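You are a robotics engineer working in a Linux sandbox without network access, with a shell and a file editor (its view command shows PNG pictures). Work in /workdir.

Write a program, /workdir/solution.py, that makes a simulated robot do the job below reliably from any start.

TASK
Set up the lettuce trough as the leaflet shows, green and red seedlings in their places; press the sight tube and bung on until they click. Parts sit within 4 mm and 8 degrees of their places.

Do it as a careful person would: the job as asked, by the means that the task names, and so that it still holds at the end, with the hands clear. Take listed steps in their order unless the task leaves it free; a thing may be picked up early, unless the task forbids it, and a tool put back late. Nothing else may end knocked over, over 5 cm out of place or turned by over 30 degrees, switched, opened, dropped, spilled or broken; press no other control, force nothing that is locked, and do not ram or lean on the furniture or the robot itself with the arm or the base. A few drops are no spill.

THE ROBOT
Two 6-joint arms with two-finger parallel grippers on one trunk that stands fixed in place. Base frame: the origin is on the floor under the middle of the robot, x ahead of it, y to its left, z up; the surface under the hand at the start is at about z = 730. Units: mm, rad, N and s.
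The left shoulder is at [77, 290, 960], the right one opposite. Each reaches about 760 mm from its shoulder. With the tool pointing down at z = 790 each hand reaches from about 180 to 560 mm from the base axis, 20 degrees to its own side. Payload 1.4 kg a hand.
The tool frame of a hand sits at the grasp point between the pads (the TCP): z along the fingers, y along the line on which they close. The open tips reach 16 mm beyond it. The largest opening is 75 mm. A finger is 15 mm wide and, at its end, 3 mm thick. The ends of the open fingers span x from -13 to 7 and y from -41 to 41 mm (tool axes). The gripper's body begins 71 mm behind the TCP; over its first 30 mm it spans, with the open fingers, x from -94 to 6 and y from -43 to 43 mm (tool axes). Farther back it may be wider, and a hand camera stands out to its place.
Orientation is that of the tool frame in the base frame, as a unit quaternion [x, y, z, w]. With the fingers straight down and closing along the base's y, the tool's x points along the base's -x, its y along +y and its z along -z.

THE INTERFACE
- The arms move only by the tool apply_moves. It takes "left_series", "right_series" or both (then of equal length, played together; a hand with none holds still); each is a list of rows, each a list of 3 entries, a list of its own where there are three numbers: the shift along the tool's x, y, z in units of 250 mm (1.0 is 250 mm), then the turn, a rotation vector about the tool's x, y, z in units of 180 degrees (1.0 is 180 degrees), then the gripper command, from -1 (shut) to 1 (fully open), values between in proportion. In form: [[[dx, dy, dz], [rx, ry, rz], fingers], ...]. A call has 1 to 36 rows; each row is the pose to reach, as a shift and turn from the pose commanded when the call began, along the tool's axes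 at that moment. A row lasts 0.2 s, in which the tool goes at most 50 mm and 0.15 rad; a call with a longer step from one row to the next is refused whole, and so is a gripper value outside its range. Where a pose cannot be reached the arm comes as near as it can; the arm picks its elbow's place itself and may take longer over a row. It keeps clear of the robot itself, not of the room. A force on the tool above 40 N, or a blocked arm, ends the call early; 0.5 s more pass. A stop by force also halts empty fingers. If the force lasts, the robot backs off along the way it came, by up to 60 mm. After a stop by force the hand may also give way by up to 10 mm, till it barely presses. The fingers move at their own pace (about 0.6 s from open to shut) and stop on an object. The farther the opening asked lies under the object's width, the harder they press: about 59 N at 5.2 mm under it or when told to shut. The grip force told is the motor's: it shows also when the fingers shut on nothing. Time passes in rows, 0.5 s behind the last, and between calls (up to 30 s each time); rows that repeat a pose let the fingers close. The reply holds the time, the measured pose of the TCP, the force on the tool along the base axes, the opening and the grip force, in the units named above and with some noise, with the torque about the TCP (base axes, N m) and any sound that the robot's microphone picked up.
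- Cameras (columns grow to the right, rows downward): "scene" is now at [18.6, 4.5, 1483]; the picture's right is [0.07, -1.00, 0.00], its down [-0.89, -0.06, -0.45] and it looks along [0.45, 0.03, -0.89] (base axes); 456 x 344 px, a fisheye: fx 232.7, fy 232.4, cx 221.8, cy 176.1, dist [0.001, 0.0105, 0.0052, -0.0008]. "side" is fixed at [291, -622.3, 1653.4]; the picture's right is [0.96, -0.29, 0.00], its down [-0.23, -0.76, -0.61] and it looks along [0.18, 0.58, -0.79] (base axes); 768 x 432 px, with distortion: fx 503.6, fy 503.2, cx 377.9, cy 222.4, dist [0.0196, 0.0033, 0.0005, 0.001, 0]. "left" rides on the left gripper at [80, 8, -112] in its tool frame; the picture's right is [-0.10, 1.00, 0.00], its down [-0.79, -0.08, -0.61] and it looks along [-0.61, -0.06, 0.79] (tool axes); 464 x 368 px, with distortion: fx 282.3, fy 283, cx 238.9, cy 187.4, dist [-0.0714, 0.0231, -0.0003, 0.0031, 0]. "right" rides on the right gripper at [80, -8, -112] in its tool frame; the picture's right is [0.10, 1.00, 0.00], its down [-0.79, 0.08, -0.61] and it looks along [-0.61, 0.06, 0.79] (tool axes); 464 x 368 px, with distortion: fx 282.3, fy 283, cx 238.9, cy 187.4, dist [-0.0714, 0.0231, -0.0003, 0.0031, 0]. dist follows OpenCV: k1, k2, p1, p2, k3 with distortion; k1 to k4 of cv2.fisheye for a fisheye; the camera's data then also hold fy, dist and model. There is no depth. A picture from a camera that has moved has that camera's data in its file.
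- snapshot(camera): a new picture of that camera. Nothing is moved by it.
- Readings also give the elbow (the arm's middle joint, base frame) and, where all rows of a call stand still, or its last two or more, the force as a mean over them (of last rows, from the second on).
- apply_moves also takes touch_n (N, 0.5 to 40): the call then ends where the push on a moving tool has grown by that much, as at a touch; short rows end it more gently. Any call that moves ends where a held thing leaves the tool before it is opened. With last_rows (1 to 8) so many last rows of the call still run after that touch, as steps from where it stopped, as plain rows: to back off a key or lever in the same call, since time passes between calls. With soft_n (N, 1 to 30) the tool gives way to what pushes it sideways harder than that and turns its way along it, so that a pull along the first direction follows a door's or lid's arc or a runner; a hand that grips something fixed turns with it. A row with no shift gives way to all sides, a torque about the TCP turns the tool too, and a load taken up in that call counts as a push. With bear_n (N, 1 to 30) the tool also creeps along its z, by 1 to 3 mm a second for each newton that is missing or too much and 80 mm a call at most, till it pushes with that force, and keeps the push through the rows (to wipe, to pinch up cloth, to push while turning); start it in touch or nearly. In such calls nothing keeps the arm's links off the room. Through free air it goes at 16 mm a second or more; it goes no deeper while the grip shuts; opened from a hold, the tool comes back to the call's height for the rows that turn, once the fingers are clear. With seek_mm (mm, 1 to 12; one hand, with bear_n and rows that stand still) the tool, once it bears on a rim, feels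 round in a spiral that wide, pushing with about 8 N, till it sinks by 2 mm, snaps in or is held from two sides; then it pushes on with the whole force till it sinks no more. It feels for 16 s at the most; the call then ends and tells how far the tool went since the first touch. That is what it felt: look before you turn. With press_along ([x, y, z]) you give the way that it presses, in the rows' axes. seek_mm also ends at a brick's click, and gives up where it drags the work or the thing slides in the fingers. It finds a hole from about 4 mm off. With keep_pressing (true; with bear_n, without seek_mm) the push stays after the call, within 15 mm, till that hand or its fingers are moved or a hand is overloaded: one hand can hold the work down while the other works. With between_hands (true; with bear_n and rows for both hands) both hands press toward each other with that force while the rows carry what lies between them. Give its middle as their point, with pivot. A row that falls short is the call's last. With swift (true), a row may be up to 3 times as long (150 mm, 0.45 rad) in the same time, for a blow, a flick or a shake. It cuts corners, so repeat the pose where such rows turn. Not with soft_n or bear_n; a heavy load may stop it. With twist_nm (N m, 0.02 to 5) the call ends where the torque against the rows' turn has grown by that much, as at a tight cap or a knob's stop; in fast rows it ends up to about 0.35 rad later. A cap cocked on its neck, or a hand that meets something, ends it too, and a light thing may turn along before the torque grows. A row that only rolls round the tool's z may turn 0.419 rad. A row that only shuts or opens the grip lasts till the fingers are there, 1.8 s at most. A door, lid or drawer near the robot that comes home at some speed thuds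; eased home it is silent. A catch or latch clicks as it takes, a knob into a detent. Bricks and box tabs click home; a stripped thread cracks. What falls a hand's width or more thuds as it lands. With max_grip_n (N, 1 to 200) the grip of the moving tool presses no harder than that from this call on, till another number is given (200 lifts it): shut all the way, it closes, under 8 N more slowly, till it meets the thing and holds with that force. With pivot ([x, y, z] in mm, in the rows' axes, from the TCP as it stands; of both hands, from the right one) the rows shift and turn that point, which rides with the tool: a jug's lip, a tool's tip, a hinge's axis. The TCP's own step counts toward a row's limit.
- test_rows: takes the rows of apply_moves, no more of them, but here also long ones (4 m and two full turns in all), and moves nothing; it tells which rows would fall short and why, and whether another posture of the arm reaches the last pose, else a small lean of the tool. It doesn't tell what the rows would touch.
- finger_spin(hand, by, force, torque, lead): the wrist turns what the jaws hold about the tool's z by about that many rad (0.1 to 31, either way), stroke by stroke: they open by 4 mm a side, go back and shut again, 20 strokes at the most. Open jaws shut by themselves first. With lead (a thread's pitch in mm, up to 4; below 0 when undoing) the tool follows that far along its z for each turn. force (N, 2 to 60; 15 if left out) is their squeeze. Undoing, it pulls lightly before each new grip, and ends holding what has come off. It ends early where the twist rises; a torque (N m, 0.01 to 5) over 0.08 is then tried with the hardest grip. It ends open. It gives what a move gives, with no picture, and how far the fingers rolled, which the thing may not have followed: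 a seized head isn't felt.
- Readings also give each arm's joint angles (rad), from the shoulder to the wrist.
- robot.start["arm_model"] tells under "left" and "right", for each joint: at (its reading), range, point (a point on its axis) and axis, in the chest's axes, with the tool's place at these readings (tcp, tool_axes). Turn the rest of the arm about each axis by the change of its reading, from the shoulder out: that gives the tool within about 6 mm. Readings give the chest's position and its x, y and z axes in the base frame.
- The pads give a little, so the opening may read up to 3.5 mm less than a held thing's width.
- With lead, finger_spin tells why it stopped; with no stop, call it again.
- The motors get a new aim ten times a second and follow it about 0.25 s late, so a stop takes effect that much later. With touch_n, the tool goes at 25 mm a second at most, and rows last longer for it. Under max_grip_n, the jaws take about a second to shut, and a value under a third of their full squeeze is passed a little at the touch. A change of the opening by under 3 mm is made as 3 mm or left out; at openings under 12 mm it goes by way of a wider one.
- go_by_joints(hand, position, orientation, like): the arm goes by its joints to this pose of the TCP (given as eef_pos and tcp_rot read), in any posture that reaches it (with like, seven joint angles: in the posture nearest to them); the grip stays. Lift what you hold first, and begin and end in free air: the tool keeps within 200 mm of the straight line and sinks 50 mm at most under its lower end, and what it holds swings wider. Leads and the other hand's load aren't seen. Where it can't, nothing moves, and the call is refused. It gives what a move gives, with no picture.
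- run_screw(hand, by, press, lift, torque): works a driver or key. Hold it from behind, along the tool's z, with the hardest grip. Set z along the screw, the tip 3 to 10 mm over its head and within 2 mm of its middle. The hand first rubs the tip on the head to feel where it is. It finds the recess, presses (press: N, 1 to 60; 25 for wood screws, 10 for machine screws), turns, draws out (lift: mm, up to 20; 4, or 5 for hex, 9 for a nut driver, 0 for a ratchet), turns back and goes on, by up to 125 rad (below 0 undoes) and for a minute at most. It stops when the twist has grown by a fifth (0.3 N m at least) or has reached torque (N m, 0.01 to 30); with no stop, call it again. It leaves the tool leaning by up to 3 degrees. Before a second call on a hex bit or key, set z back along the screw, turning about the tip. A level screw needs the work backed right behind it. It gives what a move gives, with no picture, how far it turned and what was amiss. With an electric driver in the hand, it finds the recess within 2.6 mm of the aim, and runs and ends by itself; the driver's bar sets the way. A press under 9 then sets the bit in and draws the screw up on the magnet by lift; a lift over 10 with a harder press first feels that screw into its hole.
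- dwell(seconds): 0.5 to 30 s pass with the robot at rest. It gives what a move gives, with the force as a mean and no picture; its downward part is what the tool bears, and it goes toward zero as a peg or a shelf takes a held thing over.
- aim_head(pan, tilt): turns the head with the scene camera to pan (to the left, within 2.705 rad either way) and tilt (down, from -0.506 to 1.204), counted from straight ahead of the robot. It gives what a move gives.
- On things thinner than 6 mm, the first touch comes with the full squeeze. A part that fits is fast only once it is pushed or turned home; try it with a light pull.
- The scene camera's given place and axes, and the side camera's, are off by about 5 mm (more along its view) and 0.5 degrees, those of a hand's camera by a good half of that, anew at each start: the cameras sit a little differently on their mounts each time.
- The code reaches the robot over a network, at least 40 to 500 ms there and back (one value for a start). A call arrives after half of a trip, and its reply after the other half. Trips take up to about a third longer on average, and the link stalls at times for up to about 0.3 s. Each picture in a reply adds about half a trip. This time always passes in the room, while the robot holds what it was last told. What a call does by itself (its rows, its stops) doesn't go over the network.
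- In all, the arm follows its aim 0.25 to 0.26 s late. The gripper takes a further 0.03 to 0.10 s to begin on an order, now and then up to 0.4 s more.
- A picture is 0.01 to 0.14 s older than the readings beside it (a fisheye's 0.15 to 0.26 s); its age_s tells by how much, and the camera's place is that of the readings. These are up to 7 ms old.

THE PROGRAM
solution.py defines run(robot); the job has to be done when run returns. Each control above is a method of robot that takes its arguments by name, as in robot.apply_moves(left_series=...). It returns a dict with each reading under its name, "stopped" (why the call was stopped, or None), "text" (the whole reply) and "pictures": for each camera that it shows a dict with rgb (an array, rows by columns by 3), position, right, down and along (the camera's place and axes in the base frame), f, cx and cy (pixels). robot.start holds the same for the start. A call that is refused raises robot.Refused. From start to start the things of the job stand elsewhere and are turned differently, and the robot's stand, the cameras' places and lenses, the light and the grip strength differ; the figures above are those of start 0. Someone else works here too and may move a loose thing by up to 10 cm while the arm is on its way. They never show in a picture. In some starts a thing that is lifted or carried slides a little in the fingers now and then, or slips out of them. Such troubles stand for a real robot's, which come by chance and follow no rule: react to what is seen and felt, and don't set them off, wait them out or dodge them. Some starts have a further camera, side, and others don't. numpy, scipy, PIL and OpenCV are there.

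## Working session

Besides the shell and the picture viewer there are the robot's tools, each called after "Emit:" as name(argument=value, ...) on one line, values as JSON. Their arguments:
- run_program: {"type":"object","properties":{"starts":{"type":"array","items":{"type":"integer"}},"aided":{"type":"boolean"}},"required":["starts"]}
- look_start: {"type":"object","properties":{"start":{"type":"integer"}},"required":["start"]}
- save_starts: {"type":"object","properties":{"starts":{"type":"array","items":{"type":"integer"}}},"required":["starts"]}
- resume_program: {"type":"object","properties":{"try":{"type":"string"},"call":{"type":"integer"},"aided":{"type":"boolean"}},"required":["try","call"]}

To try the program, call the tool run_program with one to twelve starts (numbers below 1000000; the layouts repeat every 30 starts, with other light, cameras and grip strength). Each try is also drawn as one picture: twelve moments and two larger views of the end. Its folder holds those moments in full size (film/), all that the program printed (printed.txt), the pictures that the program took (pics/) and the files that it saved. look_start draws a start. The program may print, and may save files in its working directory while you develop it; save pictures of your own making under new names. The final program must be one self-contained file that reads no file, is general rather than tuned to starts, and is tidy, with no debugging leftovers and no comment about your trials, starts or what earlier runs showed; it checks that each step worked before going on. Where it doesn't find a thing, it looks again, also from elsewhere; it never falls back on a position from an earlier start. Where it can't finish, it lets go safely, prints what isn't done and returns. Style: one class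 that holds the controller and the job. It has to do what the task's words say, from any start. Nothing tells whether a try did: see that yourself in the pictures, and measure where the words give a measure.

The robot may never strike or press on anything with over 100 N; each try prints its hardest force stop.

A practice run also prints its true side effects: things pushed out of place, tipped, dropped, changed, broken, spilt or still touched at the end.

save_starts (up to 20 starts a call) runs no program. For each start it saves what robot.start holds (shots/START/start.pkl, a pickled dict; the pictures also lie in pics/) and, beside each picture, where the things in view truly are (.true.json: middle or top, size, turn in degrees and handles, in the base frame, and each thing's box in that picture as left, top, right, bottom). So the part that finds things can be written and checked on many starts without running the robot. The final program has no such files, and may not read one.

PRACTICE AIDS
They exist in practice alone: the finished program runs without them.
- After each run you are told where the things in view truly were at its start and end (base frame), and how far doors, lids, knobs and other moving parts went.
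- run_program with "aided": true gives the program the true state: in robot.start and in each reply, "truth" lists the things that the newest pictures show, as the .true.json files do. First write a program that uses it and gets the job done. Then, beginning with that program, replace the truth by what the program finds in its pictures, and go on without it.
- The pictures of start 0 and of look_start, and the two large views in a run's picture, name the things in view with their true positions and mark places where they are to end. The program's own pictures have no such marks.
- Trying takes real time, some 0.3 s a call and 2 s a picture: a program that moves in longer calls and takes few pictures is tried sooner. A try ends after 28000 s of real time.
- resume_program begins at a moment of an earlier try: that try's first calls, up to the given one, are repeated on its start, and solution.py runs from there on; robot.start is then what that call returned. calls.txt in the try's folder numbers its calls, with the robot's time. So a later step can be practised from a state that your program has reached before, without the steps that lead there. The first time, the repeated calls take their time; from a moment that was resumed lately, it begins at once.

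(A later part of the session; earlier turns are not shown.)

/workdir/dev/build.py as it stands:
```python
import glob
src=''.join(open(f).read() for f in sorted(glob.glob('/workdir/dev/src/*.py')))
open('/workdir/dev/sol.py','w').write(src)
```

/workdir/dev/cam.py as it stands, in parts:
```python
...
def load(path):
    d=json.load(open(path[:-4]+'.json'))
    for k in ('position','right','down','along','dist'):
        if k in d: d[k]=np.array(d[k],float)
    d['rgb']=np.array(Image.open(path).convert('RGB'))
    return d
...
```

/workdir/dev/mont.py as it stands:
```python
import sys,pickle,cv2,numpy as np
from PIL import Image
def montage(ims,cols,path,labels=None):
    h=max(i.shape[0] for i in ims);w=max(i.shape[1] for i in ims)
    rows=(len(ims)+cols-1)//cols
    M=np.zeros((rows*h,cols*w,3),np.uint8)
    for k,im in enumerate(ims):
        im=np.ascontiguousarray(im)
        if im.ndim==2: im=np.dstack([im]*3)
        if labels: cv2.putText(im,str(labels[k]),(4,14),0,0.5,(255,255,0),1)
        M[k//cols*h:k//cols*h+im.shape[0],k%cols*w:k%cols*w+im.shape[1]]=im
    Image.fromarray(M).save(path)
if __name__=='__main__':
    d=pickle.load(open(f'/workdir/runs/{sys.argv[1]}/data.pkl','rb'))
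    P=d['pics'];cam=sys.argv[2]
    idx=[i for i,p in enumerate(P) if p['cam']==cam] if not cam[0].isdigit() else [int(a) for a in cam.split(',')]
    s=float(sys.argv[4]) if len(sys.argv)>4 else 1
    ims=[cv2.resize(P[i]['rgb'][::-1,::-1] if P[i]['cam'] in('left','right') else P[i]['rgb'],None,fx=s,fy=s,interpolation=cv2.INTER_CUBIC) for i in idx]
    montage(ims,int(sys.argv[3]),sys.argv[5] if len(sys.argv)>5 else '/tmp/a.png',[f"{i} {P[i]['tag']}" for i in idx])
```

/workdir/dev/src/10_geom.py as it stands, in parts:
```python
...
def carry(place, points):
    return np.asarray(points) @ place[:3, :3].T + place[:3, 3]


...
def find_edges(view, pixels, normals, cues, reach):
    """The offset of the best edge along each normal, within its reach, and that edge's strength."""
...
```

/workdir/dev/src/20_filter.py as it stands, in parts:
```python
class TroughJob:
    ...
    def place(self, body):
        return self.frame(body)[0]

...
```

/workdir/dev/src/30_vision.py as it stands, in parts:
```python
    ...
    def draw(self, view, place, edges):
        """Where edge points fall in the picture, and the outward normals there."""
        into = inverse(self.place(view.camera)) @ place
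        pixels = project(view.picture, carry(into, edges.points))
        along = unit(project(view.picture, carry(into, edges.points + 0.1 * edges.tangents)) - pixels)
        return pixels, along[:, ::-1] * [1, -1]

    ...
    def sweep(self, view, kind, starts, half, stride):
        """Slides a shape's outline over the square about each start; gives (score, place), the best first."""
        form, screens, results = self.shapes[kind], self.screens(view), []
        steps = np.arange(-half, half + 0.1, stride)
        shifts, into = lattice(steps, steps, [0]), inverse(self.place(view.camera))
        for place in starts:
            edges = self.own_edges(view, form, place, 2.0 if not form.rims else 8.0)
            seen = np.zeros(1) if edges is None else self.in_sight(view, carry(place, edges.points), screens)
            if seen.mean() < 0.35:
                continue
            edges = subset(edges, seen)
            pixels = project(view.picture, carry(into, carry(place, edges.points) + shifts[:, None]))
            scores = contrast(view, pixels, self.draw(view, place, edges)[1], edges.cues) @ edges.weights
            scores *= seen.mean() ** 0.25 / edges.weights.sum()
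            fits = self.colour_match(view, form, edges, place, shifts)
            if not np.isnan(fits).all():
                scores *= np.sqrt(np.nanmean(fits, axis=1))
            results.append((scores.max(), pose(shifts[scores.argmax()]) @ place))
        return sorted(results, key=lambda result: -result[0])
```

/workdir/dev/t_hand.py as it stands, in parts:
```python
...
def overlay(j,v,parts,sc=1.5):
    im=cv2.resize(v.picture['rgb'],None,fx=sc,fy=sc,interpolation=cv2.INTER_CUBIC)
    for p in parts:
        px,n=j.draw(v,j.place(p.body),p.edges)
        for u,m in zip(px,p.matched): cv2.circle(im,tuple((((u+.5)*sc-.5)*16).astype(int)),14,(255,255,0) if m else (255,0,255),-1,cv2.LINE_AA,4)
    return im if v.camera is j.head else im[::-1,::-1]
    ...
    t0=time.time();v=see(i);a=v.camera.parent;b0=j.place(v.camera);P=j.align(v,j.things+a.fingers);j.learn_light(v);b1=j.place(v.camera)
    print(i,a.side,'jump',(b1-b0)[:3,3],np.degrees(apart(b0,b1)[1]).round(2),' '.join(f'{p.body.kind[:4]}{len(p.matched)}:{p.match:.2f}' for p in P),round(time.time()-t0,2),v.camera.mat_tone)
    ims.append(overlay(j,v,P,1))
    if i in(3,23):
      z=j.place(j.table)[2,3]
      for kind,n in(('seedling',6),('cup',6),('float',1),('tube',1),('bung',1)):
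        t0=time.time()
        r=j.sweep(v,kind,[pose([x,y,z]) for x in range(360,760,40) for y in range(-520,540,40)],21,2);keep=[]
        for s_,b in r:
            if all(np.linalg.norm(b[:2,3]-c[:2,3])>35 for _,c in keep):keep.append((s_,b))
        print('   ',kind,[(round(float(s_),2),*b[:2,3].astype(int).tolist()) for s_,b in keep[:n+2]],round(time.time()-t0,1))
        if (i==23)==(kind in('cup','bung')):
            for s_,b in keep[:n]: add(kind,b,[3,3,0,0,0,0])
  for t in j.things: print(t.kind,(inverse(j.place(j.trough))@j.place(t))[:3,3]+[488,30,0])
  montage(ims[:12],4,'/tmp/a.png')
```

View /tmp/a.png

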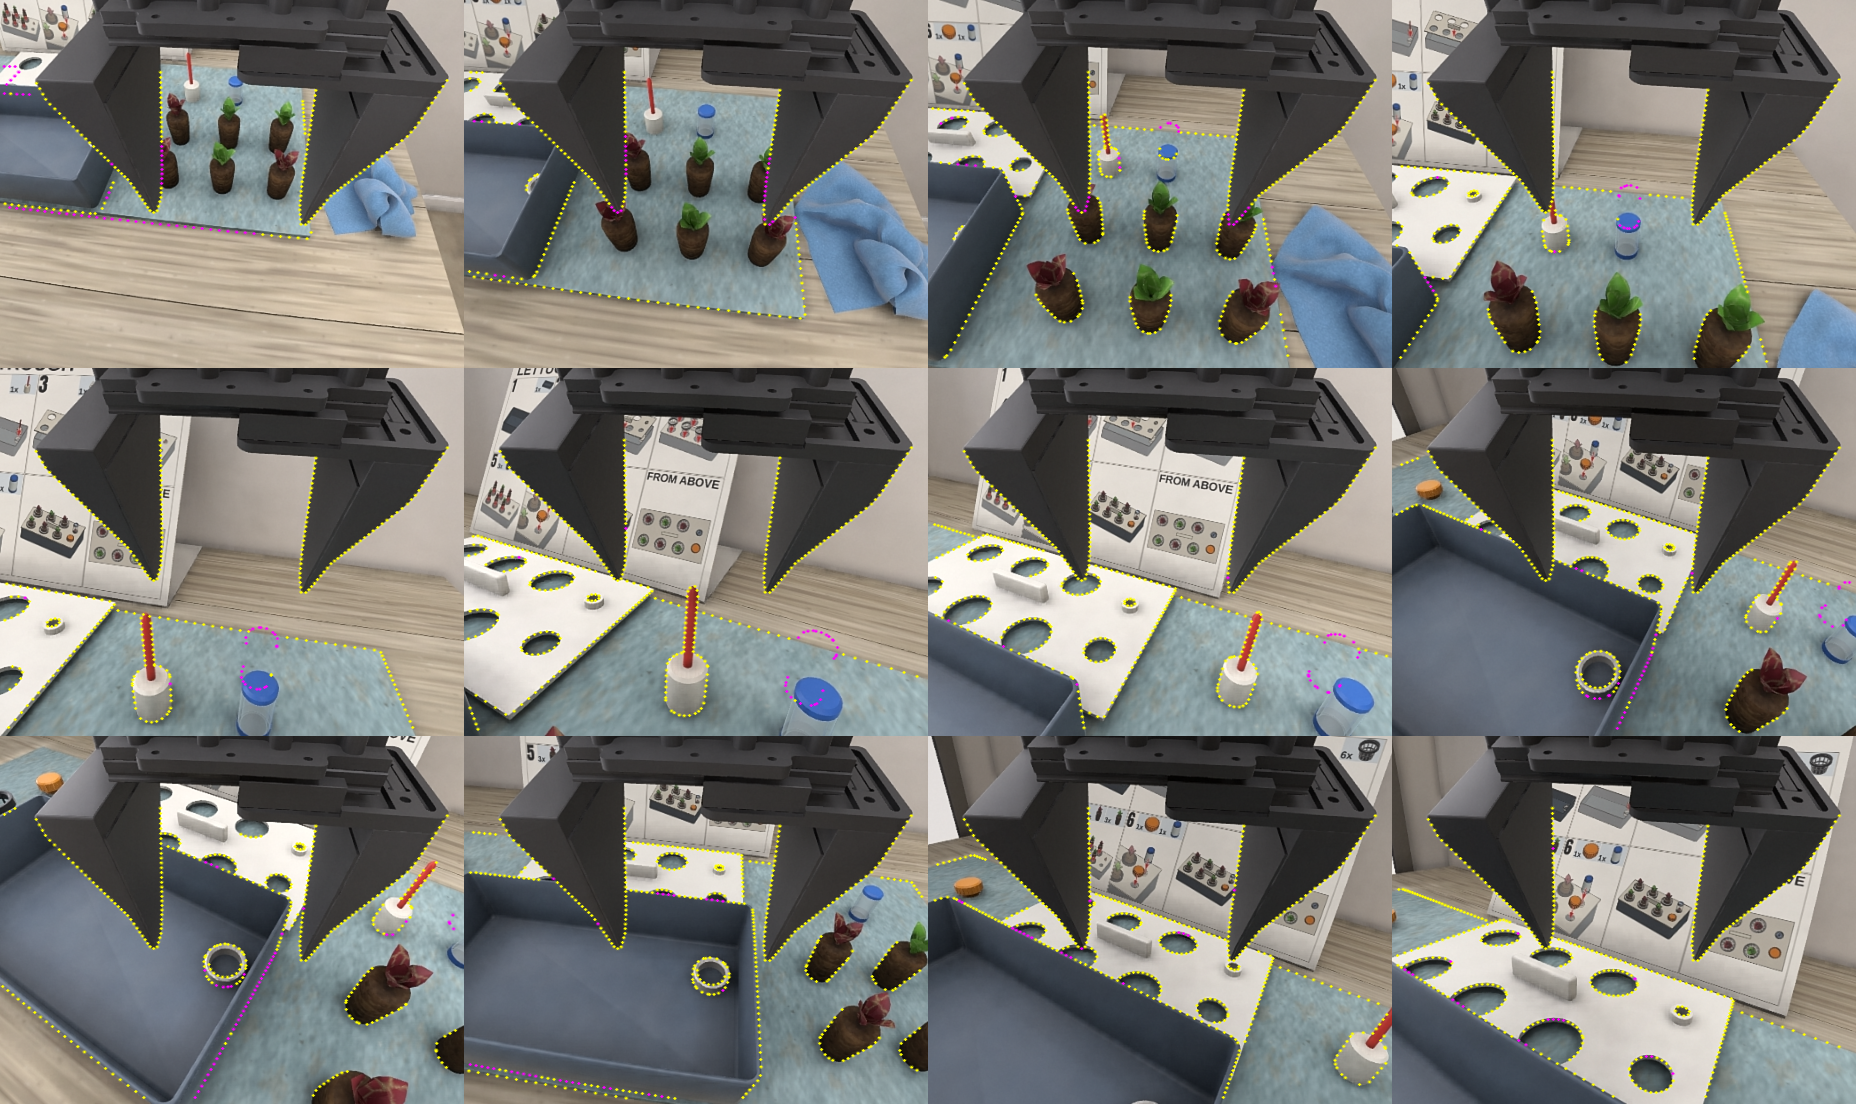

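```bash
cd /workdir/dev; python3 - <<'E'
import re
s=open('t_hand.py').read()
s=s.replace("    ims.append(overlay(j,v,P,1))","""    ims.append(overlay(j,v,P,1))
    if i not in(2,3,22,23):
      for p in P:
        px,n=j.draw(v,j.place(p.body),p.edges);off,st=find_edges(v,px,n,p.edges.cues,np.full(len(px),4.));d=np.linalg.norm(carry(j.place(p.body),p.edges.points)-b1[:3,3],axis=1)
        for X,o,s_,dd,pc,w in zip(p.edges.points,off,st,d,p.edges.pieces,p.edges.weights):
          if s_>.05:
            k=p.body.kind
            if k=='trough': key=(k,pc,int(round(X[2])) if min(abs(X[2]-z) for z in(0,3,14,65))<.1 else -1,('x+' if X[0]>75 else 'x-' if X[0]<-75 else 'y') if pc==0 else '')
            elif k=='mat': key=(k,'x+' if X[0]>160 else 'x-' if X[0]<-160 else 'y')
            elif k=='lid': key=(k,'edge' if abs(X[0])>81 or abs(X[1])>151 else 'hole',round(X[2],1))
            elif k=='finger': key=(k,p.body.sign,a.side)
            else: key=(k,pc,'bot' if X[2]<1.5 else 'top' if X[2]>p.body.form.solids[pc].points[:,2].max()-2.1 else 'side')
            res.setdefault(tuple(map(str,key)),[]).append((o*dd/283,o))""").replace("ims=[]","ims=[];res={}")
s+="\n  for k in sorted(res): print(k,len(res[k]),np.median(res[k],0),np.percentile(np.array(res[k])[:,0],[20,80]))\n"
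s=s.replace("print(i,a.side","0 and print(i,a.side")
open('t_res.py','w').write(s)
s=open('src/30_vision.py').read()
s=s.replace("""            if seen.mean() < 0.35:
                continue
""","""            if seen.mean() < 0.35 or form.solids and not seen[edges.pieces == 0].any() and not form.rims:
                continue
""")
open('src/30_vision.py','w').write(s)
E
python3 build.py; python3 t_res.py; python3 - <<'E'
import sys;sys.path.insert(0,'/workdir/dev')
import pickle,cv2
from mont import montage
P=pickle.load(open('/workdir/runs/005_start8/data.pkl','rb'))['pics']
g=lambda im:(255*(im/255.)**.7).astype('uint8')
montage([cv2.resize(g(P[i]['rgb'][::-1,::-1][y:y+130,x:x+160]),None,fx=5,fy=5,interpolation=cv2.INTER_CUBIC) for i,x,y in((11,130,160),(12,150,200),(18,160,170),(7,160,200))],2,'/tmp/a.png')
E
```

```text
    seedling [(0.99, 475, -285), (0.98, 475, -359), (0.97, 557, -287), (0.95, 477, -209), (0.84, 553, -361), (0.83, 559, -211), (0.45, 697, -145), (0.35, 659, -505)] 0.8
    cup [(0.45, 661, -499), (0.45, 517, -183), (0.3, 479, -131), (0.29, 501, -381), (0.25, 439, -131), (0.24, 621, -459), (0.2, 573, -381), (0.18, 581, -85)] 1.0
    float [(0.57, 655, -213), (0.24, 695, -379), (0.24, 693, -219)] 0.9
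    tube [(0.75, 649, -287), (0.29, 433, -441), (0.19, 537, -477)] 0.7
    bung [(0.11, 517, -379), (0.1, 741, -203), (0.08, 695, -215)] 0.8
    seedling [(0.39, 643, 451), (0.33, 687, 461), (0.28, 497, 421), (0.27, 475, 341), (0.27, 533, 425), (0.27, 531, 247), (0.27, 579, 471), (0.25, 475, 267)] 0.7
    cup [(0.87, 561, 339), (0.83, 483, 341), (0.75, 483, 417), (0.7, 481, 265), (0.67, 563, 265), (0.66, 563, 413), (0.47, 575, 461), (0.45, 645, 459)] 0.9
    float [(0.18, 639, 19), (0.18, 529, 215), (0.17, 589, 299)] 0.8
    tube [(0.08, 599, 319), (0.07, 673, 21), (0.06, 421, 433)] 0.6
    bung [(0.93, 661, 297), (0.04, 437, 475), (0.04, 537, 473)] 0.7
lid [661.93  29.75   0.  ]
trough [488.  30.   0.]
mat [572.99  29.07   0.  ]
seedling [ 464.88 -280.85    0.  ]
seedling [ 465.06 -356.33    0.  ]
seedling [ 545.05 -280.96    0.  ]
seedling [ 464.92 -205.56    0.  ]
seedling [ 545.18 -356.23    0.  ]
seedling [ 545.   -205.62    0.  ]
float [ 644.68 -205.56    0.  ]
tube [ 644.22 -280.59    0.  ]
cup [545.05 340.95   0.  ]
cup [464.83 341.24   0.  ]
cup [464.96 416.45   0.  ]
cup [464.74 266.07   0.  ]
cup [544.89 265.8    0.  ]
cup [545.24 416.17   0.  ]
bung [644.43 300.62   0.  ]
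('bung', '0', 'side') 71 [-0.03 -0.03] [-0.4   0.21]
('bung', '0', 'top') 75 [-0.1 -0.1] [-0.33  0.07]
('cup', '0', 'side') 154 [0.1  0.09] [-0.08  0.22]
('cup', '0', 'top') 232 [0.16 0.18] [0.04 0.31]
('cup', '1', 'bot') 125 [0.23 0.22] [0.09 0.42]
('cup', '1', 'side') 57 [0.16 0.12] [-0.06  0.43]
('finger', '-1', 'left') 885 [-0.   -0.01] [-0.07  0.06]
('finger', '-1', 'right') 992 [0.04 0.1 ] [0.01 0.1 ]
('finger', '1', 'left') 959 [0.02 0.04] [-0.12  0.12]
('finger', '1', 'right') 945 [-0.01 -0.03] [-0.06  0.07]
('float', '0', 'bot') 84 [-0.03 -0.03] [-0.38  0.26]
('float', '0', 'side') 99 [-0.2 -0.2] [-0.81  0.05]
('float', '0', 'top') 77 [-0.01 -0.01] [-0.24  0.14]
('float', '1', 'side') 190 [-0.09 -0.08] [-0.29  0.04]
('float', '1', 'top') 14 [-0.05 -0.09] [-0.32  0.09]
('lid', 'edge', '10.0') 1108 [-0.09 -0.07] [-0.26  0.05]
('lid', 'edge', '8.5') 305 [0.06 0.06] [-0.31  1.63]
('lid', 'hole', '10.0') 689 [-0.12 -0.11] [-0.41  0.17]
('lid', 'hole', '17.0') 150 [0.09 0.07] [-0.14  0.35]
('lid', 'hole', '8.5') 974 [-0.44 -0.36] [-0.84  1.9 ]
('mat', 'x+') 587 [-0.35 -0.23] [-0.68 -0.14]
('mat', 'x-') 241 [0.45 0.3 ] [-1.72  1.4 ]
('mat', 'y') 198 [0.23 0.23] [-0.92  3.05]
('seedling', '0', 'bot') 181 [0.06 0.06] [-0.14  0.21]
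('seedling', '0', 'side') 328 [0.04 0.03] [-0.12  0.23]
('seedling', '0', 'top') 62 [-0.01 -0.01] [-0.13  0.15]
('trough', '-1', '14', '') 86 [-0.28 -0.26] [-0.5   0.07]
('trough', '0', '-1', 'x+') 82 [-0.15 -0.23] [-1.11  0.28]
('trough', '0', '-1', 'x-') 41 [0.09 0.06] [-0.37  0.37]
('trough', '0', '-1', 'y') 24 [0.19 0.2 ] [-1.05  0.34]
('trough', '0', '0', 'x+') 5 [-0.6  -0.81] [-1.18 -0.43]
('trough', '0', '0', 'x-') 209 [-0.38 -0.35] [-0.86  2.17]
('trough', '0', '0', 'y') 195 [-0.46 -0.52] [-2.48 -0.06]
('trough', '0', '65', 'x+') 743 [-0.01 -0.02] [-0.98  0.27]
('trough', '0', '65', 'x-') 42 [-0.01 -0.01] [-0.25  0.13]
('trough', '0', '65', 'y') 301 [0.02 0.02] [-1.24  0.45]
('trough', '5', '-1', '') 26 [-0.39 -0.42] [-0.87 -0.04]
('trough', '5', '14', '') 110 [0.42 0.41] [0.11 0.98]
('trough', '5', '3', '') 80 [-0.08 -0.08] [-1.23  0.1 ]
('tube', '0', 'side') 19 [-1.15 -1.05] [-1.47 -0.64]
('tube', '0', 'top') 66 [-0.21 -0.21] [-0.75 -0.01]
('tube', '1', 'bot') 43 [-0.13 -0.1 ] [-0.52  0.02]
('tube', '1', 'side') 1 [-0.5  -0.28] [-0.5 -0.5]
('tube', '1', 'top') 6 [1.21 1.18] [0.58 1.95]
```

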